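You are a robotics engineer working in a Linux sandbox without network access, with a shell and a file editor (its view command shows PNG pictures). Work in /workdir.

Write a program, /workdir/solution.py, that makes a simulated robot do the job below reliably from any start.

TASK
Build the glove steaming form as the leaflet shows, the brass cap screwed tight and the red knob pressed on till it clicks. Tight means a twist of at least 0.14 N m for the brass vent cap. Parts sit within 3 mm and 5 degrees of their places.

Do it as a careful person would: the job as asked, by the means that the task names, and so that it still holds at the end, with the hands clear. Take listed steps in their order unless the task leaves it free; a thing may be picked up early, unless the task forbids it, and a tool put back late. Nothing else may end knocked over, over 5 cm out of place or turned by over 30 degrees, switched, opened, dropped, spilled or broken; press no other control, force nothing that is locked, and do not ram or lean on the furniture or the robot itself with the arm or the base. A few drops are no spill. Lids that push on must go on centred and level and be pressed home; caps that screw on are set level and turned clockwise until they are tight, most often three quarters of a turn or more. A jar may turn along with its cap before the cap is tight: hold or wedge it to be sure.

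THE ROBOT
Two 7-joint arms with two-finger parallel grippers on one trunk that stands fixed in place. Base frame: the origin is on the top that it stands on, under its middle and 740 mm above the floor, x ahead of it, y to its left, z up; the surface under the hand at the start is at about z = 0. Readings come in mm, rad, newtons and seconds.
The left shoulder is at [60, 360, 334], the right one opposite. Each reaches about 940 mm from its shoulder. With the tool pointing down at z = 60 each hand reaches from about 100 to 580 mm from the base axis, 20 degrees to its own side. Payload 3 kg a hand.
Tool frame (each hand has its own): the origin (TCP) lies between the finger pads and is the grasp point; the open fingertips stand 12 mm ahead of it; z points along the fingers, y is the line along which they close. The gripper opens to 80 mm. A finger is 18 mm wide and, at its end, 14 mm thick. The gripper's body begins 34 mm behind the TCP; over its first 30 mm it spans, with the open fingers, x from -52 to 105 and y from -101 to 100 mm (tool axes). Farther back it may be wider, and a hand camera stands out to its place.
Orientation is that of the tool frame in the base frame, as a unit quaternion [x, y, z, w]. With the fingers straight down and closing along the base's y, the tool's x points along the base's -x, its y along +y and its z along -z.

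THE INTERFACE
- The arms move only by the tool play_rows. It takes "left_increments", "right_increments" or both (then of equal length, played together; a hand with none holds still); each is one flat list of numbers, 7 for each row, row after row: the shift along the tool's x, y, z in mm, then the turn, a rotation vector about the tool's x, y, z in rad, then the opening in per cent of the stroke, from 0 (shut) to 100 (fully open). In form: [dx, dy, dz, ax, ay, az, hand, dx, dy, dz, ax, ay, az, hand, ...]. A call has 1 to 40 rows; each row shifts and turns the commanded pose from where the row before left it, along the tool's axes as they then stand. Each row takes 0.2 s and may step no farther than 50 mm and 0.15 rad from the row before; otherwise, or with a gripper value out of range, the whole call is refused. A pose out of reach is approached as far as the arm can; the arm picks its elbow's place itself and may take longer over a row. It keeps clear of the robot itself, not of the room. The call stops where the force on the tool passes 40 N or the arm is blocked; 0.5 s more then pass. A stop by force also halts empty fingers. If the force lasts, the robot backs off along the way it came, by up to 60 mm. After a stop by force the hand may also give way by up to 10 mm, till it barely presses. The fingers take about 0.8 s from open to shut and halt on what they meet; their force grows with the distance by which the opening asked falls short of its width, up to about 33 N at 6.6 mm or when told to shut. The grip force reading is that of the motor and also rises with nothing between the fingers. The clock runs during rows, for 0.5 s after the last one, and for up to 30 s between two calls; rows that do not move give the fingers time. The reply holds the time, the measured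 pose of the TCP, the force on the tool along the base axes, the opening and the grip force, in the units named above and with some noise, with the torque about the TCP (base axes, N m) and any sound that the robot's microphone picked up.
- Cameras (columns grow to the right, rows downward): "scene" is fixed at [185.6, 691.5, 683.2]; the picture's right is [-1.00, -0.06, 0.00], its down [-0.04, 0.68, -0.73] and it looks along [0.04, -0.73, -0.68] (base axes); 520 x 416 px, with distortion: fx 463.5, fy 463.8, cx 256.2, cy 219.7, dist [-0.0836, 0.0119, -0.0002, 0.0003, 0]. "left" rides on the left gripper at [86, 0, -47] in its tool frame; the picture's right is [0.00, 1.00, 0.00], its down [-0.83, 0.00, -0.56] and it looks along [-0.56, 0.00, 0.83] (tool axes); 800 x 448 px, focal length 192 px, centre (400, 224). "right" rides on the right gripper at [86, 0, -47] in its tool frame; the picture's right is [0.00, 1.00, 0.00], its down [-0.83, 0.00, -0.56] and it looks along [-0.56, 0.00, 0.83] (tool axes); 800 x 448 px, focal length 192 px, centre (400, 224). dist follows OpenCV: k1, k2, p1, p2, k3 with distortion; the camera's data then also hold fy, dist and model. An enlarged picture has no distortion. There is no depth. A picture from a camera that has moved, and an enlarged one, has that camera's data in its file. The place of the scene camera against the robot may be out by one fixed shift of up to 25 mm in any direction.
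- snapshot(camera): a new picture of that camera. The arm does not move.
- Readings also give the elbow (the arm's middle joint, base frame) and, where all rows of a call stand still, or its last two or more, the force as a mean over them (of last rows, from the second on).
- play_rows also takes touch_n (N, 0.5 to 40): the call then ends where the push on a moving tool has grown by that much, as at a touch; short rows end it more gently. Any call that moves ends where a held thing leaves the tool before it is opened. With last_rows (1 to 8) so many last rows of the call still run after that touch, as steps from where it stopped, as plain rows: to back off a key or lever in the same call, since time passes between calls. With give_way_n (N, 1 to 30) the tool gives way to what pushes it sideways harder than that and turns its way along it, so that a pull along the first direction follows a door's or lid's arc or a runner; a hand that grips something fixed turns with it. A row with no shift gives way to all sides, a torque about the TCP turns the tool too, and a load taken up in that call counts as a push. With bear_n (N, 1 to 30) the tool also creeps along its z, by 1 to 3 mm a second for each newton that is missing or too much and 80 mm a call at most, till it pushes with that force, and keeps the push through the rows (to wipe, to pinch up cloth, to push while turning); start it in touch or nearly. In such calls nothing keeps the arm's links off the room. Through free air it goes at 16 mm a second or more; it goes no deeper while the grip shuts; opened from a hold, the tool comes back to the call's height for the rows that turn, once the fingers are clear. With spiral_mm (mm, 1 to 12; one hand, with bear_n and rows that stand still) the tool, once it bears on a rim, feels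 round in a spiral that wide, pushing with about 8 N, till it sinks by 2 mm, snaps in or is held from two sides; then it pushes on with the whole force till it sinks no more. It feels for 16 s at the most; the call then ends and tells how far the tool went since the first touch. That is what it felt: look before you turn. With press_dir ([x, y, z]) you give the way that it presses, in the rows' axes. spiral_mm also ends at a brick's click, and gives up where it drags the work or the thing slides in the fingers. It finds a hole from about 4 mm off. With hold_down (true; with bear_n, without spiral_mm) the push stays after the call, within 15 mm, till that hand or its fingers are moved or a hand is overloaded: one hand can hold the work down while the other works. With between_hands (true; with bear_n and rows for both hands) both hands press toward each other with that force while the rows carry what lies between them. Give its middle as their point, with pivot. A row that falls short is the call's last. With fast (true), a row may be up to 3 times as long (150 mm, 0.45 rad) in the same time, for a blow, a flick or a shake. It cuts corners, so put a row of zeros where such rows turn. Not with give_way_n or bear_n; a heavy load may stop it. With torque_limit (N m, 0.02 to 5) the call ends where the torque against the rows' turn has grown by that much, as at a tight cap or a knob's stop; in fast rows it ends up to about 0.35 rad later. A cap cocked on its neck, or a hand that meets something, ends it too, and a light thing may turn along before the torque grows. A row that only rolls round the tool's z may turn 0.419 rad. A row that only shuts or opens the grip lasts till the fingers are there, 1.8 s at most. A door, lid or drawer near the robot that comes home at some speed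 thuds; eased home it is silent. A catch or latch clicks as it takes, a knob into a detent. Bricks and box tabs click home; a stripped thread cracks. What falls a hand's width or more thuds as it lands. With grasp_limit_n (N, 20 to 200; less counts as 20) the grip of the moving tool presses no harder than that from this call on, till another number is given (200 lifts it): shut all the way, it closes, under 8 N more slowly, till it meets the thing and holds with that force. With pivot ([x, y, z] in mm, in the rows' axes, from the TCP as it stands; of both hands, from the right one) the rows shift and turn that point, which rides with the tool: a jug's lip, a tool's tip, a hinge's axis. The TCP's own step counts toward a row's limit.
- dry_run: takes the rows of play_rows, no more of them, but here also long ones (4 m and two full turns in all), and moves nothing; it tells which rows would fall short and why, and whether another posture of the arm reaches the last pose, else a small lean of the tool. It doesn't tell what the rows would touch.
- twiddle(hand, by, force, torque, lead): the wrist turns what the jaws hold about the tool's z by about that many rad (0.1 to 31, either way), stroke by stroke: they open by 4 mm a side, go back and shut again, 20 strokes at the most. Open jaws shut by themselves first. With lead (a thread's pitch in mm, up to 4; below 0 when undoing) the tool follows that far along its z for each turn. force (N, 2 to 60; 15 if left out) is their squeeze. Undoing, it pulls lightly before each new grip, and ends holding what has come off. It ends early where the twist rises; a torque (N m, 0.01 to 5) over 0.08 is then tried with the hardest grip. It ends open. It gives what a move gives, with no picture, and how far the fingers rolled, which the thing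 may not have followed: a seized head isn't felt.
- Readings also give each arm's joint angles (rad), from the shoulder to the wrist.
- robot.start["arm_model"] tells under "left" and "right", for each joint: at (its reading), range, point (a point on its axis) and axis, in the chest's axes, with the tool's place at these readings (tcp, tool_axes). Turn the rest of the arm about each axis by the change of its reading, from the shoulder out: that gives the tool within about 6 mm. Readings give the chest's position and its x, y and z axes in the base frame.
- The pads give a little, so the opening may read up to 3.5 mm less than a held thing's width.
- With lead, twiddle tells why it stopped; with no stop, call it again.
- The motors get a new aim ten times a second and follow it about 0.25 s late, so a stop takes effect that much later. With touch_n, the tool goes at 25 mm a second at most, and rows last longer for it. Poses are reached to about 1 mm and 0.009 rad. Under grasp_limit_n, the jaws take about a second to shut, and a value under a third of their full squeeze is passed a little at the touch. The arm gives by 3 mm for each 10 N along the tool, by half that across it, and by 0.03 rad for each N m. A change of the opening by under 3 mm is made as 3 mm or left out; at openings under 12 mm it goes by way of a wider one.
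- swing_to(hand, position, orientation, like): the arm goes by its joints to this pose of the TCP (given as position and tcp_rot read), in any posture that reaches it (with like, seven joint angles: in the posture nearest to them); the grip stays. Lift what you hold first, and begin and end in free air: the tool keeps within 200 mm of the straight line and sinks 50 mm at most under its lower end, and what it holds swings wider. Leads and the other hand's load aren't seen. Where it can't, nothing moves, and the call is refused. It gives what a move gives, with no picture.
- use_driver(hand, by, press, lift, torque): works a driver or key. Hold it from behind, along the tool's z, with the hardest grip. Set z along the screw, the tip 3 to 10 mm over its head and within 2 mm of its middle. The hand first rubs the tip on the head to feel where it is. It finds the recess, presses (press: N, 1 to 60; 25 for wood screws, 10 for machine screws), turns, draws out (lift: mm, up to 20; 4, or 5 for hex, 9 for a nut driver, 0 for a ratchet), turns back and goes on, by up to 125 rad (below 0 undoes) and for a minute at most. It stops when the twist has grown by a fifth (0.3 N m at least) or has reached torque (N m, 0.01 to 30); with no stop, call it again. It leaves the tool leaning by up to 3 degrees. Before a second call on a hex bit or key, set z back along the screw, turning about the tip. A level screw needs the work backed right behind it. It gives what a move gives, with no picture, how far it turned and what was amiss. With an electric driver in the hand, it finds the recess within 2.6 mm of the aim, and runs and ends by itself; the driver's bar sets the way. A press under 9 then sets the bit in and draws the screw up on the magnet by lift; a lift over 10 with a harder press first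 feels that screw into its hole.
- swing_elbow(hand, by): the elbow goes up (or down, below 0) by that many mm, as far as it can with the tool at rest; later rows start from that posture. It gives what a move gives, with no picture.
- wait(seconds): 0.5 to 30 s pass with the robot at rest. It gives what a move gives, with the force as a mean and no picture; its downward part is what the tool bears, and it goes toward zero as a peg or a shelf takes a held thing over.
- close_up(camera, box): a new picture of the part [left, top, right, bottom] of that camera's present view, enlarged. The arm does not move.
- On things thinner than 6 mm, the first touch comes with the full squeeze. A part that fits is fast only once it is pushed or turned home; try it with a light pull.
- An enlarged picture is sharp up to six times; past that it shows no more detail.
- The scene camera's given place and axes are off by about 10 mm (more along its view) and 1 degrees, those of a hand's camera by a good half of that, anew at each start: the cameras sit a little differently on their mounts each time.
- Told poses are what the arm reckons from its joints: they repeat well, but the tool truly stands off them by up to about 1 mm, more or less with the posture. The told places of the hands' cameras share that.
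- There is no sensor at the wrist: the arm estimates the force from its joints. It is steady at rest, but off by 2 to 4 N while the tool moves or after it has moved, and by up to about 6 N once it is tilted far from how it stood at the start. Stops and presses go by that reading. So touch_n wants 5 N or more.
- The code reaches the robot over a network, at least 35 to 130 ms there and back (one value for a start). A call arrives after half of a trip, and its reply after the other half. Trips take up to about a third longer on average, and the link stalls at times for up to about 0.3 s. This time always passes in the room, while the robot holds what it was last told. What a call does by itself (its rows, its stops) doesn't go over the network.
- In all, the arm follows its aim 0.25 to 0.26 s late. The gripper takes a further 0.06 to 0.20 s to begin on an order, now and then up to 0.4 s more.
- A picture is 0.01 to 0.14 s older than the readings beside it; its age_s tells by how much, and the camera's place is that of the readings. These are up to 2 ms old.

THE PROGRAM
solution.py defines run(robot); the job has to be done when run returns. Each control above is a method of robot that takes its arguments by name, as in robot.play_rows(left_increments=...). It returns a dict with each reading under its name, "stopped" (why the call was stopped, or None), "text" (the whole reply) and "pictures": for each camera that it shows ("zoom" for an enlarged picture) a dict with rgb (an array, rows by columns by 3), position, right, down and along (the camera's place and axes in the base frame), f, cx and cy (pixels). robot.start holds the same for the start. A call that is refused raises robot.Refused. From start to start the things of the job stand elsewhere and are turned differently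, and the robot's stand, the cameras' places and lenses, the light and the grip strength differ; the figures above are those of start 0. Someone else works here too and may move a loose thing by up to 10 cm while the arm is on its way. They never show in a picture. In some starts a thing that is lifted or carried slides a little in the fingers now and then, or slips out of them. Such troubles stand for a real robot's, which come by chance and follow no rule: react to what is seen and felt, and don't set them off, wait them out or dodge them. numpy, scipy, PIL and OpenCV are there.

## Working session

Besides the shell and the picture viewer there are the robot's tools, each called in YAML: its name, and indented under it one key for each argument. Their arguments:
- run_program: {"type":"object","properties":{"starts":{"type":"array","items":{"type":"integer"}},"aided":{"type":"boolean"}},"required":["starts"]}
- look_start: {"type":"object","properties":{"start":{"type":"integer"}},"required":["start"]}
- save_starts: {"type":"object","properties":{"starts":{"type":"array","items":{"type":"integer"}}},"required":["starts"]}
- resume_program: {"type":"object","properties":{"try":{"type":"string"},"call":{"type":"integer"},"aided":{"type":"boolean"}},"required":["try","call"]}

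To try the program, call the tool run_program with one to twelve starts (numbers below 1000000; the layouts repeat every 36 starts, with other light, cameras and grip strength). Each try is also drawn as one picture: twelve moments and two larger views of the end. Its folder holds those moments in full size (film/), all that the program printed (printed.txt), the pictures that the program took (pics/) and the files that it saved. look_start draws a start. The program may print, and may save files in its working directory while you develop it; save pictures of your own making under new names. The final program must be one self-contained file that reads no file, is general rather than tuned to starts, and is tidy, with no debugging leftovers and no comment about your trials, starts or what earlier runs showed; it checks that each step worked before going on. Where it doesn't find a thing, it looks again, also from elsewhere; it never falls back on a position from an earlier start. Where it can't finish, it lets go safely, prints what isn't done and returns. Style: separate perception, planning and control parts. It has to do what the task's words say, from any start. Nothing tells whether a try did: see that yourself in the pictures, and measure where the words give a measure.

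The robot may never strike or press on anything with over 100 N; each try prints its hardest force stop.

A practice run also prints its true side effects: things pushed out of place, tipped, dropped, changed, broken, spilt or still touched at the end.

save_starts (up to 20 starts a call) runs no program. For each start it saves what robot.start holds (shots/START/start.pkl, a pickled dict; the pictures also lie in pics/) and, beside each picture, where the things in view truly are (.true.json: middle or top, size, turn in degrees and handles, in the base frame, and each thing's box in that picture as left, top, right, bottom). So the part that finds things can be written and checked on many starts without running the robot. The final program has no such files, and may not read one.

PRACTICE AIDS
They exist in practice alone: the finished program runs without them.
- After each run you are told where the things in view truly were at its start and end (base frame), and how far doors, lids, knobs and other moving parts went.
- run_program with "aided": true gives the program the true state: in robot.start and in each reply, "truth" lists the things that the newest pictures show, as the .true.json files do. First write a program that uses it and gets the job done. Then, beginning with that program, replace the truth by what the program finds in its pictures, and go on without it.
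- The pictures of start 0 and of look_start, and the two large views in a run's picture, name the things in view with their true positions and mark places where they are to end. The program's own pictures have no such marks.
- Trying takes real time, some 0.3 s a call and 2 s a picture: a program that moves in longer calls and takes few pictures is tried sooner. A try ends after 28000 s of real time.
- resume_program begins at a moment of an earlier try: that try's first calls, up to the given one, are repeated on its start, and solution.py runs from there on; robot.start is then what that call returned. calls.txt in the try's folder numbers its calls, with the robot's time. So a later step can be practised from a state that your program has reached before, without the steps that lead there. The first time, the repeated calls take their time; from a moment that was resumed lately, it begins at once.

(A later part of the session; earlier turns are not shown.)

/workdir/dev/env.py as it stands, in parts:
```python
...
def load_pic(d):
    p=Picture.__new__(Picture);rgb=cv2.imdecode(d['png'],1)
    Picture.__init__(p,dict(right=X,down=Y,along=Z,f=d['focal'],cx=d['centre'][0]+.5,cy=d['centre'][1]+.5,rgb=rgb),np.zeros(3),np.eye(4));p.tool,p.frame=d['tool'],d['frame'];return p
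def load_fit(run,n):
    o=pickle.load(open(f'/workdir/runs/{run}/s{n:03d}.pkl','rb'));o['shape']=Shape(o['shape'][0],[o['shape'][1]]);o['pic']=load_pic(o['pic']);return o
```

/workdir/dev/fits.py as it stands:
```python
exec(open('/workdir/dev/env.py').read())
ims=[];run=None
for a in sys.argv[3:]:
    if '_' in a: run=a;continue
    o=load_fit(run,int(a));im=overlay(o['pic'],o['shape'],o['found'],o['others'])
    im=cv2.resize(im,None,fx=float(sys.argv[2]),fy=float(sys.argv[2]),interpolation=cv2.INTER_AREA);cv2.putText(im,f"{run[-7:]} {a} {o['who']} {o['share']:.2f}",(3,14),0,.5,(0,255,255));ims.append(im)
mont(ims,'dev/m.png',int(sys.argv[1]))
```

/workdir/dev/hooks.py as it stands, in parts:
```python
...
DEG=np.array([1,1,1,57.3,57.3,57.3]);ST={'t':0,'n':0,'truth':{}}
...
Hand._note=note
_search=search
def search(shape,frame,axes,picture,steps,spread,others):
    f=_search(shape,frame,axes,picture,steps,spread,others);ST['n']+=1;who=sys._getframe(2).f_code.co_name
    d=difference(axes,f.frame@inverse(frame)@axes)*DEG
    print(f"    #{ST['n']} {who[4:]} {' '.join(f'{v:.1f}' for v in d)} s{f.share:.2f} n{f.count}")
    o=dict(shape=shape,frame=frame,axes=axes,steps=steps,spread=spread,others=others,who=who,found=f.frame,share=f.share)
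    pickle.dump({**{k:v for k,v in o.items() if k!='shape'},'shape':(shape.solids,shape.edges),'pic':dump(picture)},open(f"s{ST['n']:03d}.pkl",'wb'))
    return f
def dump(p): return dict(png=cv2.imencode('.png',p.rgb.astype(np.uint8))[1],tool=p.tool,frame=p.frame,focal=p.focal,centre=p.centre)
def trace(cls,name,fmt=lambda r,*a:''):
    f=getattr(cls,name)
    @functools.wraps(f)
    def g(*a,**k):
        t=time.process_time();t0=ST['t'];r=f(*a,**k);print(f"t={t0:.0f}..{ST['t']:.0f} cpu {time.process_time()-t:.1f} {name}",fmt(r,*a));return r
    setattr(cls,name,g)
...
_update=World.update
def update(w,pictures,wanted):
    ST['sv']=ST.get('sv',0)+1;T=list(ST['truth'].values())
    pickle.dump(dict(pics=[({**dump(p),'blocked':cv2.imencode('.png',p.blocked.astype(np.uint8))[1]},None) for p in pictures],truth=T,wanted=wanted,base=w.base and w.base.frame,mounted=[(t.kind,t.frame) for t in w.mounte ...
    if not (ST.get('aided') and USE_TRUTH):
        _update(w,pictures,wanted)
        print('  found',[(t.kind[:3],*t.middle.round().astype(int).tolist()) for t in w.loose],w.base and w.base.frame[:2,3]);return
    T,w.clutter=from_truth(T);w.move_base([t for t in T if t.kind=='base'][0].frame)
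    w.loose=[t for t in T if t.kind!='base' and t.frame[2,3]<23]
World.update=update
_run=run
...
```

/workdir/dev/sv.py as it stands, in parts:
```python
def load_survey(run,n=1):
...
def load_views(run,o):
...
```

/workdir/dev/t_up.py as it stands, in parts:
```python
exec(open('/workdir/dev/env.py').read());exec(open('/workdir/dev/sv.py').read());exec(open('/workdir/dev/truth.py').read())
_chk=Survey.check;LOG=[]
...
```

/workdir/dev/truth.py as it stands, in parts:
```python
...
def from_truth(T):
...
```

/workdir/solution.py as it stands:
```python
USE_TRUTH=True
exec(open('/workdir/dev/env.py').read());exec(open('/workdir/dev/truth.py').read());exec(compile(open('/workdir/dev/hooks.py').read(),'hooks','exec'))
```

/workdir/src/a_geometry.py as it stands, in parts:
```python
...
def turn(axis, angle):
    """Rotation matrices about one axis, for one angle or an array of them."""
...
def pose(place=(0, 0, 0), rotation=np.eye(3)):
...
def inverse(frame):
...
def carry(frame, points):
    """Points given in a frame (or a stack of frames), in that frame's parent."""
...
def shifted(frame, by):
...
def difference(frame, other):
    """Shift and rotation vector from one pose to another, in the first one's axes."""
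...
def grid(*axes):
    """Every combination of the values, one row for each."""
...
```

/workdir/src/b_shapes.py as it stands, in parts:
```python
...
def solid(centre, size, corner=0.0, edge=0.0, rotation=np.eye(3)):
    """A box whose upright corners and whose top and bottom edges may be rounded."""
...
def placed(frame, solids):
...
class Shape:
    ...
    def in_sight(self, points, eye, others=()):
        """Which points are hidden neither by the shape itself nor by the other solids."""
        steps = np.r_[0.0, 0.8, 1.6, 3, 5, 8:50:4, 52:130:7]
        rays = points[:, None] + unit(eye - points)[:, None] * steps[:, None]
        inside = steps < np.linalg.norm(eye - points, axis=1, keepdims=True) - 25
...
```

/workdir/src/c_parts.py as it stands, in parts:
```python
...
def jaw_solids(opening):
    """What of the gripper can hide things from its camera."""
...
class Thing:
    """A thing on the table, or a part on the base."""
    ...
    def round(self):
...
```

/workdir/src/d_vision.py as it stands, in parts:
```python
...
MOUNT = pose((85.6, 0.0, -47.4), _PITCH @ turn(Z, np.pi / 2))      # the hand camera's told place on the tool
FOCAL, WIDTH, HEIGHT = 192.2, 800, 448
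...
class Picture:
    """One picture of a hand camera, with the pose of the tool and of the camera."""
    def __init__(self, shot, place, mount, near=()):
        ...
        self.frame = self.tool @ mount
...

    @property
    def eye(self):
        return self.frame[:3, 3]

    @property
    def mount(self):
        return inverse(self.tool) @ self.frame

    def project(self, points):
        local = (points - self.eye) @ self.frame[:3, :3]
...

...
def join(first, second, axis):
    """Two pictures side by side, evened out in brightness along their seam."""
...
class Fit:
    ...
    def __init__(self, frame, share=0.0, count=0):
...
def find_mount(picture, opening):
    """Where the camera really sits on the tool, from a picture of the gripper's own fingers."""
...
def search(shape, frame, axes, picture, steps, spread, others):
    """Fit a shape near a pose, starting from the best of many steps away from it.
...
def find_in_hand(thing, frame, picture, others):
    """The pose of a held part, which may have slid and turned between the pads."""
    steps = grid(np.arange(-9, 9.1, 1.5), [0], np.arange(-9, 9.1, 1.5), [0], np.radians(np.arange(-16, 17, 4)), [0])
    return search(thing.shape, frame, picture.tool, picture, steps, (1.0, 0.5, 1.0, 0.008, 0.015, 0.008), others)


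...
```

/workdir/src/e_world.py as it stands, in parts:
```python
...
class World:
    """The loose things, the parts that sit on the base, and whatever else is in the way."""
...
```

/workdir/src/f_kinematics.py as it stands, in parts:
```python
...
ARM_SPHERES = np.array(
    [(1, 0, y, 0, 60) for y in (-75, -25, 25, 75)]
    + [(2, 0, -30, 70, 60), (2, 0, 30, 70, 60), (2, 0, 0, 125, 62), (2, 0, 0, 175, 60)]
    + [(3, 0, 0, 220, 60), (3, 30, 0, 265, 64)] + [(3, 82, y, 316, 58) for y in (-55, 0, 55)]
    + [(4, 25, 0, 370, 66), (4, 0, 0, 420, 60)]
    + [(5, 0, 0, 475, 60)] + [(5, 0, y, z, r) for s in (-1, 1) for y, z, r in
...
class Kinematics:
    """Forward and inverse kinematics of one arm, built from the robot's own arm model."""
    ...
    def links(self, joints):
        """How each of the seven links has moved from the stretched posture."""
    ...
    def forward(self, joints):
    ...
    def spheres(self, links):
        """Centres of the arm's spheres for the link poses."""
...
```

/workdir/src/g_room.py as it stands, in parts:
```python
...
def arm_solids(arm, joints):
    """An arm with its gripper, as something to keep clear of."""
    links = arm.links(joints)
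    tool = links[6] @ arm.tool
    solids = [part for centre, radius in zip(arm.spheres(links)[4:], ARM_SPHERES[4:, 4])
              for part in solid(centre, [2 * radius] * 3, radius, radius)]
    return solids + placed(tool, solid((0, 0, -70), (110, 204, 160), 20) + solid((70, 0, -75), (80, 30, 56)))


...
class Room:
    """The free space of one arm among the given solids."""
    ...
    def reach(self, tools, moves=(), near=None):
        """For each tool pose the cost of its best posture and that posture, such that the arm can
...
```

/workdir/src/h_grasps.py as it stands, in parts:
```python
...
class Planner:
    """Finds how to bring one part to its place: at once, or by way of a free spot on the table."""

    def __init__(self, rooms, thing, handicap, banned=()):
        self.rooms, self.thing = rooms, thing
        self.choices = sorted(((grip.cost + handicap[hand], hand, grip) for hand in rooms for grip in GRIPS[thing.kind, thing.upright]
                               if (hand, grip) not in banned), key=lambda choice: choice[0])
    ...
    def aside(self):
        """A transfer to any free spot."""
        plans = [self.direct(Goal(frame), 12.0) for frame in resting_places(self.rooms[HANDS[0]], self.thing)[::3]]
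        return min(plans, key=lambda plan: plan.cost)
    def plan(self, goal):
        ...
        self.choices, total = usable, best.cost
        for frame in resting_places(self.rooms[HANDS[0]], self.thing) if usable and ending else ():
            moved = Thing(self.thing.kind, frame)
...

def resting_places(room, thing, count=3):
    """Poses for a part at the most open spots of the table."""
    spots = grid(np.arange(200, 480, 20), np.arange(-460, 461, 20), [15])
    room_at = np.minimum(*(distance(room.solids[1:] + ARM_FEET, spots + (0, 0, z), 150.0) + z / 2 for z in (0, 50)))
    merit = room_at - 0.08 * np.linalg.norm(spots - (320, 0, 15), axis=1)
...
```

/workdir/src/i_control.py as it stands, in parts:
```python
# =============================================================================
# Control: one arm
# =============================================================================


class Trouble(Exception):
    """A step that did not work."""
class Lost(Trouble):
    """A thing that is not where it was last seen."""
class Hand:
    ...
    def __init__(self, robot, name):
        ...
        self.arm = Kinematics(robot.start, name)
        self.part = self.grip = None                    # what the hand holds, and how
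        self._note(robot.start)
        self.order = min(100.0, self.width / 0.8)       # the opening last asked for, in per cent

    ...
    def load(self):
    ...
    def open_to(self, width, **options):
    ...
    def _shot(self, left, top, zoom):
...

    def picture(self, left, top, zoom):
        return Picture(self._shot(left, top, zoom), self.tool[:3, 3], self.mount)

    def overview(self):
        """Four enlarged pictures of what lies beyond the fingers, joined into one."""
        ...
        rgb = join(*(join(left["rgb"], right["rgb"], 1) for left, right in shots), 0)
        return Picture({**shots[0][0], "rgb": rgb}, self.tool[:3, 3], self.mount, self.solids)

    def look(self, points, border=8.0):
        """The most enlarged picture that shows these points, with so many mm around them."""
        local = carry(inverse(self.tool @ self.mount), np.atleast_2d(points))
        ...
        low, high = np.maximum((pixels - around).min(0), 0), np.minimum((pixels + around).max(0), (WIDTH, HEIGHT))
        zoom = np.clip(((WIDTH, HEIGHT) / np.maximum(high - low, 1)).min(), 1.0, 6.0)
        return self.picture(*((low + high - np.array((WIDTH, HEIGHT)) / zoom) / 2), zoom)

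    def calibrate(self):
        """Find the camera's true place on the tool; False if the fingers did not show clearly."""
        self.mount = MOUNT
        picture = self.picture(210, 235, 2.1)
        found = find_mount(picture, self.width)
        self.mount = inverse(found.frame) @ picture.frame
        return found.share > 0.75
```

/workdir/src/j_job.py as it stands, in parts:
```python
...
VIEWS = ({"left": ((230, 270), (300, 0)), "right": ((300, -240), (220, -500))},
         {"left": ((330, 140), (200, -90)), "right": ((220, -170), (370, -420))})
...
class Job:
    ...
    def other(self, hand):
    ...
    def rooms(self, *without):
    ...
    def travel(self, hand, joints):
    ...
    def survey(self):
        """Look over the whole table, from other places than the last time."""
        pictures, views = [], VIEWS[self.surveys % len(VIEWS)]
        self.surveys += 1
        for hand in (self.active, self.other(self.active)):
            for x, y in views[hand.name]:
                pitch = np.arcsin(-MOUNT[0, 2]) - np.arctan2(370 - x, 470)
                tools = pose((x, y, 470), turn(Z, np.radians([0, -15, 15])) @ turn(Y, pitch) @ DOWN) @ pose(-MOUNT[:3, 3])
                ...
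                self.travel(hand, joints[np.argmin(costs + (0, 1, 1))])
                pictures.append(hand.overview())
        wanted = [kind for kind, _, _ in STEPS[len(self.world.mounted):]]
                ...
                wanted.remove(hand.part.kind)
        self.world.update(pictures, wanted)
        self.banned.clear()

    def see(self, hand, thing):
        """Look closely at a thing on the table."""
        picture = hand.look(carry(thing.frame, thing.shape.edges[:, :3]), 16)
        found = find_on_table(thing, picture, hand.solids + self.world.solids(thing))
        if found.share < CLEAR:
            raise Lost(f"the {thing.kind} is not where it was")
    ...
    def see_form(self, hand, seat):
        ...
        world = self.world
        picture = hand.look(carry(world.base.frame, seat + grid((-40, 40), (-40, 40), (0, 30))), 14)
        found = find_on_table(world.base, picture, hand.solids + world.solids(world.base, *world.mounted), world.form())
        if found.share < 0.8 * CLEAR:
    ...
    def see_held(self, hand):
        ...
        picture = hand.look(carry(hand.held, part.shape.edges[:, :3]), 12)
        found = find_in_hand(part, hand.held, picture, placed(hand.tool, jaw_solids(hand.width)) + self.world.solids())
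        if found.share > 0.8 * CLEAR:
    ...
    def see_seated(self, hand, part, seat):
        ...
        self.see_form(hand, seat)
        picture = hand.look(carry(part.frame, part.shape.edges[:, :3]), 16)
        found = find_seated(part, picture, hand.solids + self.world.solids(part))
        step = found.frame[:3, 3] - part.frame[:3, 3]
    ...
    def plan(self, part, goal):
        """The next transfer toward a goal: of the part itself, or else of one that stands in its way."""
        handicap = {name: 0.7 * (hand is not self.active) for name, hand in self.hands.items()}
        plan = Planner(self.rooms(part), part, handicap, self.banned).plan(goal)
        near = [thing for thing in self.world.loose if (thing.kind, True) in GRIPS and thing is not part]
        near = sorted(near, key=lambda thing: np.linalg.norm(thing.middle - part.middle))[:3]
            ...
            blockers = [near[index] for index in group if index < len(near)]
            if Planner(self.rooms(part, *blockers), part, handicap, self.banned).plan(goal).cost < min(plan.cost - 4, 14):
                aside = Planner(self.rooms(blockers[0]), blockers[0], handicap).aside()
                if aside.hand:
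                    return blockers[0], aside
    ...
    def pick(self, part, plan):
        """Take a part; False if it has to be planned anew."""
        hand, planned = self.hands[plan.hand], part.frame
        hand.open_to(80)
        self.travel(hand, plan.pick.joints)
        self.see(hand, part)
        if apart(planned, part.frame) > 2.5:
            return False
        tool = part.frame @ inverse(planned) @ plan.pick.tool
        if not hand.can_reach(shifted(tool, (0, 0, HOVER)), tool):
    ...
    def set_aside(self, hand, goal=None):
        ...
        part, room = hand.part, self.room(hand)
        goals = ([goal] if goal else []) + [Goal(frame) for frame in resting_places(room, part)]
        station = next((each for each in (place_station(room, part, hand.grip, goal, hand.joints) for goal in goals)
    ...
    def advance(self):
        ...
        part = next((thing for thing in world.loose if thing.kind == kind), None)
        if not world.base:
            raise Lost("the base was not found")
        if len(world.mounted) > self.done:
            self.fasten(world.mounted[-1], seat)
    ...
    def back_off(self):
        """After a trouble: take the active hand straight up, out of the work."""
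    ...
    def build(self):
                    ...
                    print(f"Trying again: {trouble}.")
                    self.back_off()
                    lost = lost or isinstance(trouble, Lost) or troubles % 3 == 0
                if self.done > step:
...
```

View /workdir/dev/m.png

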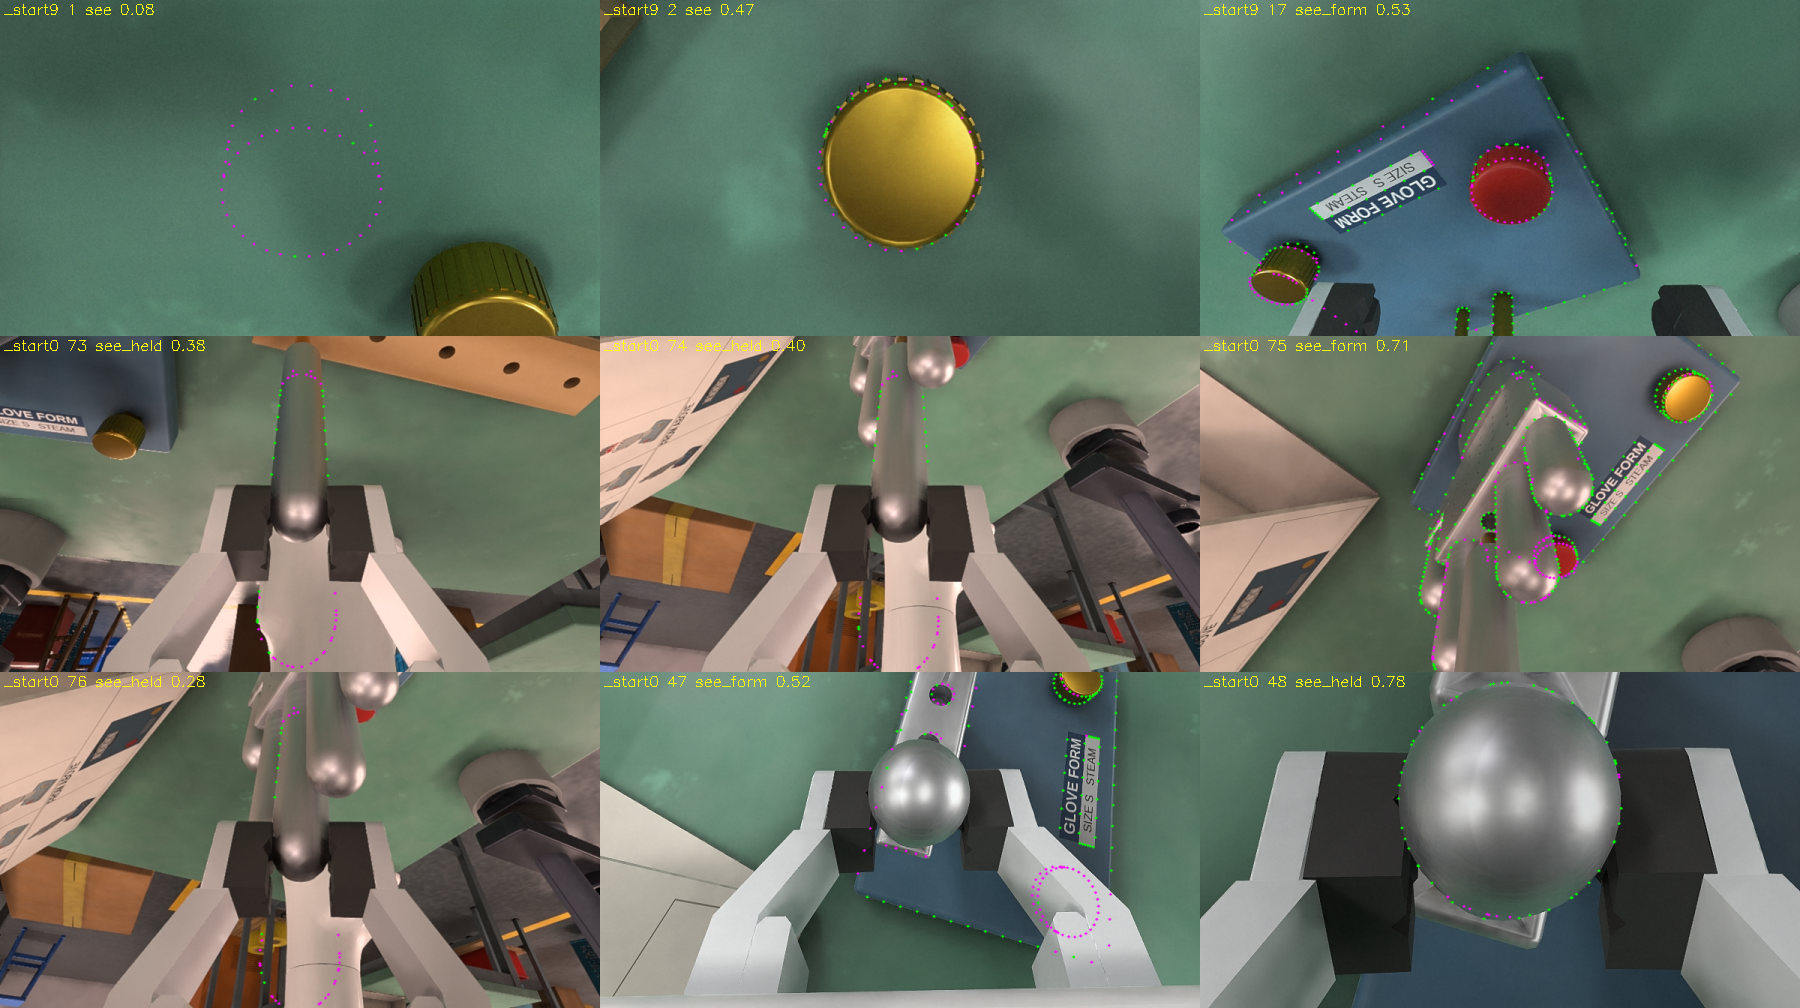

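```bash
cd /workdir; export OMP_NUM_THREADS=1 OPENBLAS_NUM_THREADS=1; cat src/f_kinematics.py | sed -n 1,45p; grep -h noreach runs/024*/log.txt | cut -c1-230; cat > dev/t_self.py <<'E'
exec(open('/workdir/dev/env.py').read());import re
st=pickle.load(open('shots/0/start.pkl','rb'));A={n:Kinematics(st,n) for n in HANDS}
P={n:Room(a,[]).reach(pose([(200,a.side*700,420)],turn(Z,a.side*1.1)@DOWN))[1][0] for n,a in A.items()};print(P)
for f in sorted(glob.glob('runs/02[4-9]*/log.txt')):
  for l in open(f):
    m=re.search(r'noreach \[.*?\] \[.*?\] \[(.*?)\] (\w+) hand would fall short: row (\d+)',l)
    if not m: continue
    q=np.array(m[1].split(),float);n=m[2];o=HANDS[n=='left'];a=A[n];L=a.links(q);c=a.spheres(L);r=ARM_SPHERES[:,4]
    co=A[o].spheres(A[o].links(P[o]));d=np.linalg.norm(c[:,None]-co,axis=2)-r[:,None]-r;i,j=np.unravel_index(d.argmin(),d.shape)
    T=a.forward(q);b=carry(T,BODY_SPHERES[:,:3]);db=np.linalg.norm(b[:,None]-co,axis=2)-BODY_SPHERES[:,3:]-r
    ax=np.hypot(c[:,0]-60,c[:,1]-360*A[o].side)-r
    print(f[5:15],n,m[3],T[:3,3].round(),'link',ARM_SPHERES[i,0],'vs',ARM_SPHERES[j,0],d.min().round(),'body',db.min().round(),'axis',ax.min().round(),ARM_SPHERES[ax.argmin(),0],c[ax.argmin()].round(),'bodyaxis',(np.hypot(b[:,0]-60,b[:,1]-360*A[o].side)-BODY_SPHERES[:,3]).min().round())
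E
python dev/t_self.py
```

```text
# =============================================================================
# Planning: kinematics
# =============================================================================

# Spheres (link, x, y, z, radius) that cover an arm stretched straight up, from its shoulder.
ARM_SPHERES = np.array(
    [(1, 0, y, 0, 60) for y in (-75, -25, 25, 75)]
    + [(2, 0, -30, 70, 60), (2, 0, 30, 70, 60), (2, 0, 0, 125, 62), (2, 0, 0, 175, 60)]
    + [(3, 0, 0, 220, 60), (3, 30, 0, 265, 64)] + [(3, 82, y, 316, 58) for y in (-55, 0, 55)]
    + [(4, 25, 0, 370, 66), (4, 0, 0, 420, 60)]
    + [(5, 0, 0, 475, 60)] + [(5, 0, y, z, r) for s in (-1, 1) for y, z, r in
                              ((s * 35, 525, 50), (s * 70, 580, 42), (s * 82, 635, 42), (s * 72, 700, 56))]
    + [(6, 0, 0, 700, 58), (6, -45, 0, 690, 56), (6, -88, 0, 662, 48), (6, -88, 0, 700, 48),
       (6, -88, 0, 738, 48), (7, -88, 0, 775, 48)], float)


class Kinematics:
    """Forward and inverse kinematics of one arm, built from the robot's own arm model."""

    def __init__(self, start, hand):
        model = start["arm_model"][hand]
        chest = pose(start["chest position"], np.transpose(start["chest axes"]))
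        self.limits = np.array(model["range"])
        self.points, self.axes = carry(chest, model["point"]), unit(model["axis"]) @ chest[:3, :3].T
        self.tool = chest @ pose(model["tcp"], Rotation.from_matrix(np.transpose(model["tool_axes"])).as_matrix())
        links = self.links(-np.array(model["at"]))
        self.points = np.array([carry(f, p) for f, p in zip(links, self.points)])
        self.axes = np.array([f[:3, :3] @ a for f, a in zip(links, self.axes)])
        self.tool = links[6] @ self.tool
        self.shoulder, self.wrist = self.points[1], self.points[5]
        self.side = np.sign(self.shoulder[1])

    def joint(self, index, angle):
        rotation = turn(self.axes[index], angle)
        return pose(self.points[index] - rotation @ self.points[index], rotation)

    def links(self, joints):
        """How each of the seven links has moved from the stretched posture."""
        frames = [self.joint(0, joints[..., 0])]
        for index in range(1, 7):
            frames.append(frames[-1] @ self.joint(index, joints[..., index]))
        return np.stack(frames, -3)

    def forward(self, joints):
    noreach [ 230.34 -408.49   15.34] [ 0.8   0.54 -0.26] [ 0.55  1.55  1.63  1.18 -1.37  1.42 -0.92] left hand would fall short: row 1, 2, 3, 4, 5, 6, 7, 8, 9 (row 1: the arm would meet the other arm; short by 20.0 mm and 0.017 r
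    noreach [ 230.1  -408.47   17.72] [ 0.8   0.54 -0.26] [ 0.6   1.61  1.54  1.07 -1.4   1.43 -0.87] left hand would fall short: row 1, 2, 3 (row 1: the arm would meet the other arm; short by 18.0 mm and 0.035 rad; another postur
    noreach [ 229.66 -408.85   15.13] [-0.91 -0.31  0.26] [ 0.72  1.49  1.4   0.86 -1.38  1.37  1.43] left hand would fall short: row 1, 2, 3, 4, 5, 6 (row 1: the arm would meet the other arm; short by 19.0 mm and 0.087 rad; anoth
    noreach [ 229.82 -408.59   17.58] [-0.91 -0.31  0.26] [ 0.75  1.42  1.25  0.84 -1.25  1.3   1.76] left hand would fall short: row 1, 2, 3, 4, 5, 6 (row 1: the arm would meet the other arm; short by 19.0 mm and 0.052 rad; anoth
    noreach [242.82 378.51  42.9 ] [ 0.91 -0.33 -0.26] [ 0.53  1.59  1.47  1.23 -1.32  1.4  -1.11] right hand would fall short: row 1, 2 (row 1: the arm would meet the other arm; short by 15.0 mm and 0.035 rad; another posture of 
    noreach [ 273.56 -357.66   63.03] [ 0.89 -0.45  0.  ] [ 0.52  1.43  1.46  1.23 -1.38  1.48 -1.81] left hand would fall short: row 1, 2, 3, 4, 5 (row 1: the arm would meet the other arm; short by 19.0 mm and 0.035 rad; another 
    noreach [ 273.59 -357.65   72.05] [ 0.31 -0.95 -0.  ] [ 0.57  1.32  1.37  1.16 -1.25  1.54 -2.45] left hand would fall short: row 1, 2, 3, 4, 5, 6 (row 1: the arm would meet the other arm; short by 19.0 mm and 0.087 rad; no cl
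{'left': array([-1.19, -0.61,  0.01,  2.42,  0.01,  1.32, -0.09]), 'right': array([-1.19, -0.61,  0.01,  2.43,  0.01,  1.32, -0.09])}
024_start0 left 1 [ 248. -389.  190.] link 5.0 vs 1.0 26.0 body -3.0 axis 150.0 5.0 [ 237. -255.  384.] bodyaxis 126.0
024_start0 left 1 [ 271. -379.  106.] link 5.0 vs 1.0 19.0 body 48.0 axis 152.0 5.0 [ 247. -270.  314.] bodyaxis 142.0
024_start0 left 1 [ 324. -406.  136.] link 5.0 vs 1.0 15.0 body 100.0 axis 150.0 5.0 [ 255. -294.  332.] bodyaxis 160.0
024_start0 left 1 [ 331. -410.  139.] link 5.0 vs 1.0 14.0 body 113.0 axis 149.0 5.0 [ 255. -297.  331.] bodyaxis 172.0
024_start1 right 1 [238. 354.  87.] link 5.0 vs 1.0 19.0 body 47.0 axis 147.0 5.0 [231. 250. 299.] bodyaxis 128.0
024_start6 left 1 [ 289. -353.  158.] link 5.0 vs 1.0 24.0 body 28.0 axis 154.0 5.0 [ 238. -248.  363.] bodyaxis 141.0
024_start6 left 1 [ 298. -344.  181.] link 5.0 vs 1.0 27.0 body 16.0 axis 149.0 5.0 [ 238. -258.  392.] bodyaxis 145.0
```

```bash
cd /workdir; export OMP_NUM_THREADS=1 OPENBLAS_NUM_THREADS=1; python - <<'E'
def sub(p,*pairs):
    s=open(p).read()
    for a,b in zip(pairs[::2],pairs[1::2]):
        assert s.count(a)==1,(p,a,s.count(a));s=s.replace(a,b)
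    open(p,'w').write(s)
sub('src/b_shapes.py',"8:50:4, 52:130:7]","8:50:4, 52:130:7, 132:260:10]")
sub('src/g_room.py','''    solids = [part for centre, radius in zip(arm.spheres(links)[4:], ARM_SPHERES[4:, 4])
              for part in solid(centre, [2 * radius] * 3, radius, radius)]
''','''    solids = [part for centre, radius in zip(arm.spheres(links), ARM_SPHERES[:, 4] + 25)
              for part in solid(centre, [2 * radius] * 3, radius, radius)]
''','"""An arm with its gripper, as something to keep clear of."""','"""An arm with its gripper, as something for the other arm to keep well clear of."""')
sub('src/d_vision.py','''    steps = grid(np.arange(-9, 9.1, 1.5), [0], np.arange(-9, 9.1, 1.5), [0], np.radians(np.arange(-16, 17, 4)), [0])
    return search(thing.shape, frame, picture.tool, picture, steps, (1.0, 0.5, 1.0, 0.008, 0.015, 0.008), others)
''','''    steps = grid(np.arange(-6, 6.1, 1.5), [0], np.arange(-6, 6.1, 1.5), [0], np.radians(np.arange(-16, 17, 4)), [0])
    down, best = picture.tool[:3, :3] @ (picture.tool[2, :3] * (-1, 0, -1)), None
    for slide in (0, 8, 16, 24):
        found = search(thing.shape, shifted(frame, slide * down), picture.tool, picture, steps, (1.0, 0.5, 1.0, 0.008, 0.015, 0.008), others)
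        if not best or found.share > best.share + 0.12 and found.count > best.count:
            best = found
        if best.share > 0.8:
            break
    return best
''')
sub('src/i_control.py','''    def picture(self, left, top, zoom):
        return Picture(self._shot(left, top, zoom), self.tool[:3, 3], self.mount)

''','','''    def look(self, points, border=8.0):
        """The most enlarged picture that shows these points, with so many mm around them."""''','''    def look(self, points, border, near=()):
        """An enlarged picture of these points, with at least so many mm around them."""''',
'''        zoom = np.clip(((WIDTH, HEIGHT) / np.maximum(high - low, 1)).min(), 1.0, 6.0)
        return self.picture(*((low + high - np.array((WIDTH, HEIGHT)) / zoom) / 2), zoom)
''','''        zoom = np.clip(min(*(WIDTH, HEIGHT) / np.maximum(high - low, 1), DETAIL * depth.mean() / FOCAL), 1.0, 6.0)
        return Picture(self._shot(*(low + high - np.array((WIDTH, HEIGHT)) / zoom) / 2, zoom), self.tool[:3, 3], self.mount, near)
''','''        self.mount = MOUNT
        picture = self.picture(210, 235, 2.1)
        found = find_mount(picture, self.width)
        self.mount = inverse(found.frame) @ picture.frame
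''','''        self.own_view = Picture(self._shot(210, 235, 2.1), self.tool[:3, 3], MOUNT)
        found = find_mount(self.own_view, self.width)
        self.mount = inverse(found.frame) @ self.own_view.frame
''','''        self.part = self.grip = None                    # what the hand holds, and how
''','''        self.part = self.grip = None                    # what the hand holds, and how
        self.own_view = None                            # the camera's picture of the open fingers
''','''class Trouble(Exception):''','''DETAIL = 4.5                # pixels for each mm, at most, in a close look


class Trouble(Exception):''','''# Control: one arm
# =============================================================================


''','''# Control: one arm
# =============================================================================

''','''    @property
    def solids(self):
        """The fingers and what they hold."""
        return placed(self.tool, jaw_solids(self.width)) + (placed(self.held, self.part.shape.solids) if self.part else [])
''','''    @property
    def jaws(self):
        return placed(self.tool, jaw_solids(self.width))

    @property
    def holding(self):
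        """The solids of the part in the hand."""
        return placed(self.held, self.part.shape.solids) if self.part else []
''',"self.mount, self.solids)","self.mount, self.jaws + self.holding)")
sub('src/j_job.py','''        pictures, views = [], VIEWS[self.surveys % len(VIEWS)]
        self.surveys += 1
        for hand in (self.active, self.other(self.active)):
            for x, y in views[hand.name]:
''','''        views = {}
        for hand in (self.active, self.other(self.active)):
            hand.own_view.frame = hand.own_view.tool @ hand.mount
            views[hand] = [hand.own_view]
            for x, y in VIEWS[self.surveys % len(VIEWS)][hand.name]:
''',"pictures.append(hand.overview())","views[hand].append(hand.overview())",'''        self.world.update(pictures, wanted)
        self.banned.clear()
''','''        missing = self.world.update(list(views.values()), wanted)
        self.surveys += 1
        if missing:
            raise Lost(f"the {missing[0]} was not found")
        for hand in views if self.surveys == 1 else ():
            hand.mount = hand.own_view.mount
''','''        picture = hand.look(carry(thing.frame, thing.shape.edges[:, :3]), 16)
        found = find_on_table(thing, picture, hand.solids + self.world.solids(thing))
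''','''        picture = hand.look(carry(thing.frame, thing.shape.edges[:, :3]), 16, hand.jaws)
        found = find_on_table(thing, picture, self.world.solids(thing))
''','''(0, 30))), 14)
        found = find_on_table(world.base, picture, hand.solids + world''','''(0, 30))), 14, hand.jaws)
        found = find_on_table(world.base, picture, hand.holding + world''',"placed(hand.tool, jaw_solids(hand.width)) + self.world.solids())","hand.jaws + self.world.solids())",
'''        picture = hand.look(carry(part.frame, part.shape.edges[:, :3]), 16)
        found = find_seated(part, picture, hand.solids + self''','''        picture = hand.look(carry(part.frame, part.shape.edges[:, :3]), 16)
        found = find_seated(part, picture, hand.jaws + self''',
'''        if not world.base:
            raise Lost("the base was not found")
''','',
'''        handicap = {name: 0.7 * (hand is not self.active) for name, hand in self.hands.items()}
        plan = Planner(self.rooms(part), part, handicap, self.banned).plan(goal)
''','''        handicap = {name: 0.7 * (hand is not self.active) + sum(banned == name for banned, _ in self.banned)
                    for name, hand in self.hands.items()}

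        def planner(thing, *gone):
            return Planner(self.rooms(thing, *gone), thing, self.world.spots, handicap, self.banned)

        plan = planner(part).plan(goal)
''','''            if Planner(self.rooms(part, *blockers), part, handicap, self.banned).plan(goal).cost < min(plan.cost - 4, 14):
                aside = Planner(self.rooms(blockers[0]), blockers[0], handicap).aside()
''','''            if planner(part, *blockers).plan(goal).cost < min(plan.cost - 4, 14):
                aside = planner(blockers[0]).aside()
''','''        hand.open_to(80)
        self.travel(hand, plan.pick.joints)
        self.see(hand, part)
''','''        hand.open_to(80)
        self.banned.add((hand.name, plan.grip))
        self.travel(hand, plan.pick.joints)
        self.banned.remove((hand.name, plan.grip))
        self.see(hand, part)
''',"resting_places(room, part)]","resting_places(room, part, self.world.spots)]",
'''                    self.back_off()
                    lost = lost or''','''                    self.back_off()
                    lost = lost or''')
sub('src/h_grasps.py',"def __init__(self, rooms, thing, handicap, banned=()):\n        self.rooms, self.thing = rooms, thing\n","def __init__(self, rooms, thing, spots, handicap, banned):\n        self.rooms, self.thing, self.rests = rooms, thing, resting_places(rooms[HANDS[0]], thing, spots)\n",
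"for frame in resting_places(self.rooms[HANDS[0]], self.thing)[::3]]","for frame in self.rests[::3]]","for frame in resting_places(self.rooms[HANDS[0]], self.thing) if","for frame in self.rests if",
"def resting_places(room, thing, count=3):","def resting_places(room, thing, spots, count=3):","    spots = grid(np.arange(200, 480, 20), np.arange(-460, 461, 20), [15])\n","")
sub('dev/hooks.py',"def update(w,pictures,wanted):\n","def update(w,views,wanted):\n    pictures=[p for v in views for p in v[1:]]\n",
"truth=T,","truth=T,close=[(dump(v[0]),len(v)-1) for v in views],")
s=open('dev/hooks.py').read();a=s.index("    if not (ST.get('aided') and USE");b=s.index("World.update=update")
s=s[:a]+'''    m=_update(w,views,wanted);left=list(wanted);tr=from_truth(T)[0];err=[]
    for t in w.loose+([w.base] if w.base else []):
        if t.kind in left: left.remove(t.kind)
        e=min([np.linalg.norm(x.middle-t.middle) for x in tr if x.kind==t.kind],default=0)
        if e>4+6*(t.kind=='leaflet'): err.append(f'{t.kind} e{e:.0f}')
    if left+m+err: print('  SURVEY missing',left+m,err)
    return m
'''+s[b:]
a=s.index("_search=search");b=s.index("def dump")
s=s[:a]+'''_search=search
def search(shape,frame,axes,picture,steps,spread,others):
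    f=_search(shape,frame,axes,picture,steps,spread,others);f.o=dict(shape=(shape.solids,shape.edges),frame=frame,axes=axes,steps=steps,spread=spread,others=others);return f
def logged(fn):
    def g(thing,*a):
        f=fn(thing,*a);who=sys._getframe(1).f_code.co_name
        if who=='adjust_cameras': return f
        frame,pic=a[:2] if who=='see_held' else (thing.frame,a[0]);axes=f.o['axes'];ST['n']+=1
        d=difference(axes,f.frame@inverse(frame)@axes)*DEG
        print(f"    #{ST['n']} {who[4:]} {' '.join(f'{v:.1f}' for v in d)} s{f.share:.2f} n{f.count}")
        pickle.dump({**f.o,'frame':frame,'kind':thing.kind,'who':who,'found':f.frame,'share':f.share,'pic':dump(pic)},open(f"s{ST['n']:03d}.pkl",'wb'));return f
    return g
find_on_table,find_in_hand,find_seated=map(logged,(find_on_table,find_in_hand,find_seated))
'''+s[b:]
s=s.replace("dict(png=cv2.imencode('.png',p.rgb.astype(np.uint8))[1],","dict(png=cv2.imencode('.png',p.rgb.astype(np.uint8))[1],blocked=cv2.imencode('.png',p.blocked.astype(np.uint8))[1],").replace("({**dump(p),'blocked':cv2.imencode('.png',p.blocked.astype(np.uint8))[1]},None)","(dump(p),None)")
open('dev/hooks.py','w').write(s)
sub('dev/env.py',"p.tool,p.frame=d['tool'],d['frame'];return p","p.tool,p.frame=d['tool'],d['frame']\n    if 'blocked' in d: p.blocked=cv2.imdecode(d['blocked'],0)>0\n    return p")
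sub('dev/sv.py',"    V=[]\n","    V=[]\n    if 'close' in o: return [(load_pic(d),o['pics'][2*k:2*k+2]) for k,(d,n) in enumerate(o['close'])]\n")
E
cat > dev/sub.py <<'E'
def sub(p,*pairs):
    p='/workdir/'+p;s=open(p).read()
    for a,b in zip(pairs[::2],pairs[1::2]):
        assert s.count(a)==1,(p,a,s.count(a));s=s.replace(a,b)
    open(p,'w').write(s)
def cut(p,a,b,new):
    p='/workdir/'+p;s=open(p).read();i=s.index(a);j=s.index(b,i) if b else len(s);open(p,'w').write(s[:i]+new+s[j:])
E
cat dev/t_plan.py; cat > dev/t_hold.py <<'E'
exec(open('/workdir/dev/env.py').read())
o=load_fit('024_start0',73);f=find_in_hand(Thing('long finger',o['frame']),o['frame'],o['pic'],o['others']);print(f.share,f.count,(f.frame-o['frame'])[:3,3])
E
python dev/t_hold.py
```

```text
exec(open('/workdir/dev/env.py').read());exec(open('/workdir/dev/truth.py').read())
from lay import things as lay
for s in map(int,sys.argv[1:]):
    st=pickle.load(open(f'shots/{s}/start.pkl','rb'));K={h:Kinematics(st,h) for h in HANDS}
    T,cl=from_truth(lay(s));base=[t for t in T if t.kind=='base'][0];done=[];out=f'{s:2d}';t0=time.time()
    for kind,seat,travel in STEPS:
        c=[t for t in T if t.kind==kind and t not in done]
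        if not c: out+=f' {kind[:3]}:-';continue
        th=c[0];sol=cl+[x for t in T if t is not th for x in t.solids];R={h:Room(K[h],sol) for h in HANDS}
        goal=Goal(base.frame@pose(seat),travel,True);o=''
        for k in range(3):
            P=Planner(R,th,{'left':0,'right':0}).plan(goal)
            o+=(f'{P.hand[0].upper()}{np.degrees(np.arctan2(P.grip.tool[2,0],-P.grip.tool[2,2])):.0f}/{P.cost:.1f}' if P.hand else 'XXXX')
            if not P.hand or P.goal.final: break
            th.frame=P.goal.frame;o+='>'
        if k or not P.cost<5.5: out+=f' {kind[:3]}:'+o
        th.frame=goal.frame;done.append(th)
        if kind=='cap':
            S,a=min((screw_station(R[h],th,None) for h in HANDS),key=lambda v:v[0].cost+1.5/v[1]);out+=f' scr{np.degrees(a):.0f}/{S.cost:.1f}'
        if kind=='knob': out+=f' pr{min(press_station(R[h],th,None).cost for h in HANDS):.1f}'
    print(out,f'{time.time()-t0:.0f}s',flush=True)
0.851063829787234 40 [ -0.53   0.32 -24.22]
```

run_program:
  starts: [9]
  aided: true

```text
start 9: the program ran to its end; ended at 663 s after 323 calls; force stops 0; side effects: none; picture: runs/025_start9/film.png
truly, at the start (base frame, mm): glove form base middle [272.0, 113.0, 49.0], turned 65.0 degrees; cuff block middle [58.0, -164.0, 23.0], turned -36.0 degrees; palm plate middle [331.0, -105.0, 41.0], turned 113.0 degrees; medium finger middle [374.0, -566.0, 46.0], turned -87.0 degrees; long finger middle [365.0, -386.0, 53.0], turned -87.0 degrees; medium finger middle [369.0, -476.0, 46.0], turned -87.0 degrees; short finger middle [269.0, -401.0, 31.0], turned -162.0 degrees; thick thumb middle [276.0, -342.0, 11.0], turned 53.0 degrees; valve knob middle [232.0, -620.0, 9.0], turned -143.0 degrees; brass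 vent cap middle [303.0, -256.0, 8.0], turned -21.0 degrees; leaflet middle [591.0, -2.0, 133.0], turned -92.0 degrees; finger rack middle [369.0, -476.0, 11.0], turned -87.0 degrees; banded glove pair middle [590.0, -529.0, 30.0], turned -86.0 degrees; banded glove pair middle [591.0, -530.0, 10.0], turned -84.0 degrees; banded glove pair middle [582.0, -685.0, 30.0], turned -91.0 degrees; banded glove pair middle [577.0, -678.0, 10.0], turned -97.0 degrees
truly, at the end (base frame, mm): glove form base middle [272.0, 113.0, 49.0], turned 65.0 degrees; medium finger middle [374.0, -566.0, 46.0], turned -87.0 degrees; long finger middle [365.0, -386.0, 53.0], turned -87.0 degrees; medium finger middle [369.0, -476.0, 46.0], turned -87.0 degrees; short finger middle [269.0, -401.0, 31.0], turned -162.0 degrees; thick thumb middle [276.0, -342.0, 11.0], turned 53.0 degrees; valve knob middle [280.0, 35.0, 41.0], turned 11.0 degrees
there is no clear way for the left arm. / there is no clear way for the left arm. / there is no clear way for the left arm. / there is no clear way for the right arm. / no hand can get at the thumb. / no hand can get at the thumb. / no hand can get at the thumb. / no hand can get at the thumb. / no hand can get at the thumb. / no hand can get at the thumb. / Stopped: no hand can get at the thumb. Not done: thumb, short finger, medium finger, medium finger, long finger.
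```

```bash
cd /workdir; dev/log.sh $(ls runs | tail -1)
```

```text
## 025_start9 @22 survey | @22 
  cap left tilt 0 cost 3.3  | @68 lower proud 4.5 | tw0.01     #6 form -2.3 -0.6 -0.0 0.0 0.0 -0.1 s0.65 n99 | #7 seated -0.1 0.1 2.4 0.1 0.0 -0.0 s0.59 n27 | @83 see_seated cap 2.4 | tw0.00     t=240 r [335. 158.  45.] F=[-1.8, -0.3, -0.3] w=42.3 heard='' the twist at the wrist rose to the torque asked for | tw0.27 @250 screw | @251 
  knob right tilt 30 cost 2.7  | @284 lower proud 1.2 | t=297 r [279.  36.  62.] F=[-4.0, -8.6, 27.6] w=0.0 heard='snap' | @298 press True | @300 
  cuff left tilt 0 cost 2.2 final False | Trying again: there is no clear way for the left arm. | @319 
  cuff left tilt 15 cost 3.9 final False | Trying again: there is no clear way for the left arm. | @335 
  cuff left tilt 0 cost 5.0 final False | Trying again: there is no clear way for the left arm. | @371 survey | @371 
  cuff right tilt -30 cost 8.5 final False | #20 held -3.1 0.1 0.4 -0.1 -4.0 0.1 s0.78 n66 | @436 lower proud 1.2 | @438 set_aside | @438 
  cuff right tilt 0 cost 2.0  | #23  0.4 -6.7 0.2 -0.0 0.0 -0.4 s0.73 n66 | @441 pick False w=79.7 | @441 
  cuff right tilt 0 cost 2.0  | @475 
  palm right tilt 0 cost 1.4  | @510 
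  thumb right tilt -90 cost 9.4 final False | Trying again: there is no clear way for the right arm. | Trying again: no hand can get at the thumb. | Trying again: no hand can get at the thumb. | SURVEY missing [] ['long e4', 'medium e4', 'short e4'] | @583 survey | Trying again: no hand can get at the thumb. | Trying again: no hand can get at the thumb. | Trying again: no hand can get at the thumb. | SURVEY missing [] ['rack e4', 'medium e4', 'long e5', 'medium e5', 'short e5', 'base e4'] | @630 survey | Trying again: no hand can get at the thumb. | Stopped: no hand can get at the thumb. Not done: thumb, short, medium, medium, long.
```

```bash
cd /workdir; export OMP_NUM_THREADS=1 OPENBLAS_NUM_THREADS=1; head -24 runs/025_start9/log.txt | cut -c1-150; cat > dev/t_cal5.py <<'E'
exec(open('/workdir/dev/env.py').read());exec(open('/workdir/dev/sv.py').read());exec(open('/workdir/dev/truth.py').read())
for run in sys.argv[1:]:
    o=load_survey(run,1);T,_=from_truth(o['truth']);w=World();V=[[c]+P for c,P in load_views(run,o)];m=[v[0].mount for v in V];w.update(V,o['wanted'])
    print(run,[difference(a,v[0].mount)*[1,1,1,57,57,57] for a,v in zip(m,V)])
    print('  ',[(t.kind[:3],min([x.middle-t.middle for x in T if x.kind==t.kind],key=np.linalg.norm,default=np.zeros(3))[:2].round(1).tolist()) for t in w.loose+[w.base]])
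E
python dev/t_cal5.py 025_start9 024_start9 024_start3;python dev/fits.py 3 0.75 025_start9 4 6 7
```

```text
t=3..3 cpu 0.7 calibrate True [ 1.43  2.07 -3.19 -0.07  0.46  0.19]
t=3..3 cpu 0.4 calibrate True [-5.84 -1.46 -4.42  0.27 -0.3  -0.29]
t=3..22 cpu 12.5 survey 
t=22..22 cpu 1.5 plan == cap left tilt 0 cost 3.3 final True
    #1  -0.4 -1.0 -0.0 0.0 0.0 0.0 s0.90 n45
t=22..55 cpu 0.3 pick True w=27.2
    #2 held 0.2 -0.1 0.4 -0.0 -0.3 0.0 s0.90 n26
    #3 held -0.1 -0.0 0.0 -0.1 0.3 -0.0 s0.97 n29
    #4 form -1.0 -0.8 -0.1 -0.0 -0.0 -0.1 s0.88 n87
    #5 held 0.1 -0.0 -0.1 -0.1 0.1 -0.0 s0.86 n25
t=61..68 cpu 0.1 lower proud 4.5
tw0.01     #6 form -2.3 -0.6 -0.0 0.0 0.0 -0.1 s0.65 n99
    #7 seated -0.1 0.1 2.4 0.1 0.0 -0.0 s0.59 n27
t=83..83 cpu 0.2 see_seated cap 2.4
tw0.00     t=240 r [335. 158.  45.] F=[-1.8, -0.3, -0.3] w=42.3 heard='' the twist at the wrist rose to the torque asked for
tw0.27 t=70..250 cpu 1.0 screw 
    #8 form 1.1 -0.2 -0.0 -0.0 0.0 -0.0 s0.63 n101
    #9 seated 0.2 0.3 -0.8 -0.4 0.3 0.0 s0.78 n39
t=251..251 cpu 0.2 see_seated cap -0.8
t=251..251 cpu 0.9 plan == knob right tilt 30 cost 2.7 final True
    #10  0.5 -0.2 -0.1 0.0 0.0 0.0 s1.00 n49
t=251..271 cpu 0.3 pick True w=31.0
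    #11 held -0.3 -0.4 0.1 -0.0 -0.0 -0.0 s0.91 n29
    #12 held -0.0 -0.0 0.1 0.0 -0.0 0.0 s0.92 n33
025_start9 [array([ 0.09, -0.43,  0.17, -0.26, -0.04,  0.  ]), array([ 0.33, -1.21,  0.7 , -0.79, -0.22, -0.05])]
   [('rac', [-0.9, 0.2]), ('lea', [-3.0, 0.4]), ('cap', [-0.5, -0.6]), ('lon', [-0.3, 0.1]), ('kno', [0.4, 0.0]), ('med', [-0.8, 0.1]), ('cuf', [-0.2, -0.2]), ('pal', [-1.0, -0.5]), ('thu', [-0.8, -0.1]), ('med', [-0.1, 0.2]), ('sho', [0.1, -0.5]), ('bas', [-0.9, -0.9])]
024_start9 [array([ 0.13, -0.2 ,  0.02, -0.11, -0.08, -0.02]), array([ 0.37, -1.05,  0.63, -0.68, -0.27, -0.08])]
   [('rac', [0.0, 0.5]), ('lea', [-1.9, -7.4]), ('cuf', [0.7, 0.3]), ('thu', [-0.0, 0.3]), ('cap', [0.6, 0.1]), ('lon', [0.5, 0.3]), ('kno', [1.2, 0.7]), ('med', [0.5, 0.5]), ('med', [0.0, 0.3]), ('sho', [0.7, -0.3]), ('pal', [-0.1, 0.1]), ('bas', [0.2, -0.3])]
024_start3 [array([-0.79, -0.24,  0.14, -0.16,  0.34, -0.16]), array([ 1.6 , -0.16,  0.07, -0.1 , -0.7 ,  0.31])]
   [('rac', [0.2, 0.2]), ('lea', [0.3, -0.7]), ('cuf', [1.4, 0.4]), ('cap', [0.7, 0.1]), ('med', [0.2, 0.2]), ('pal', [1.3, 0.3]), ('lon', [0.6, -0.2]), ('kno', [0.5, 0.1]), ('sho', [0.8, 0.2]), ('med', [0.8, -0.6]), ('thu', [1.3, -0.3]), ('bas', [1.2, -0.4])]
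```

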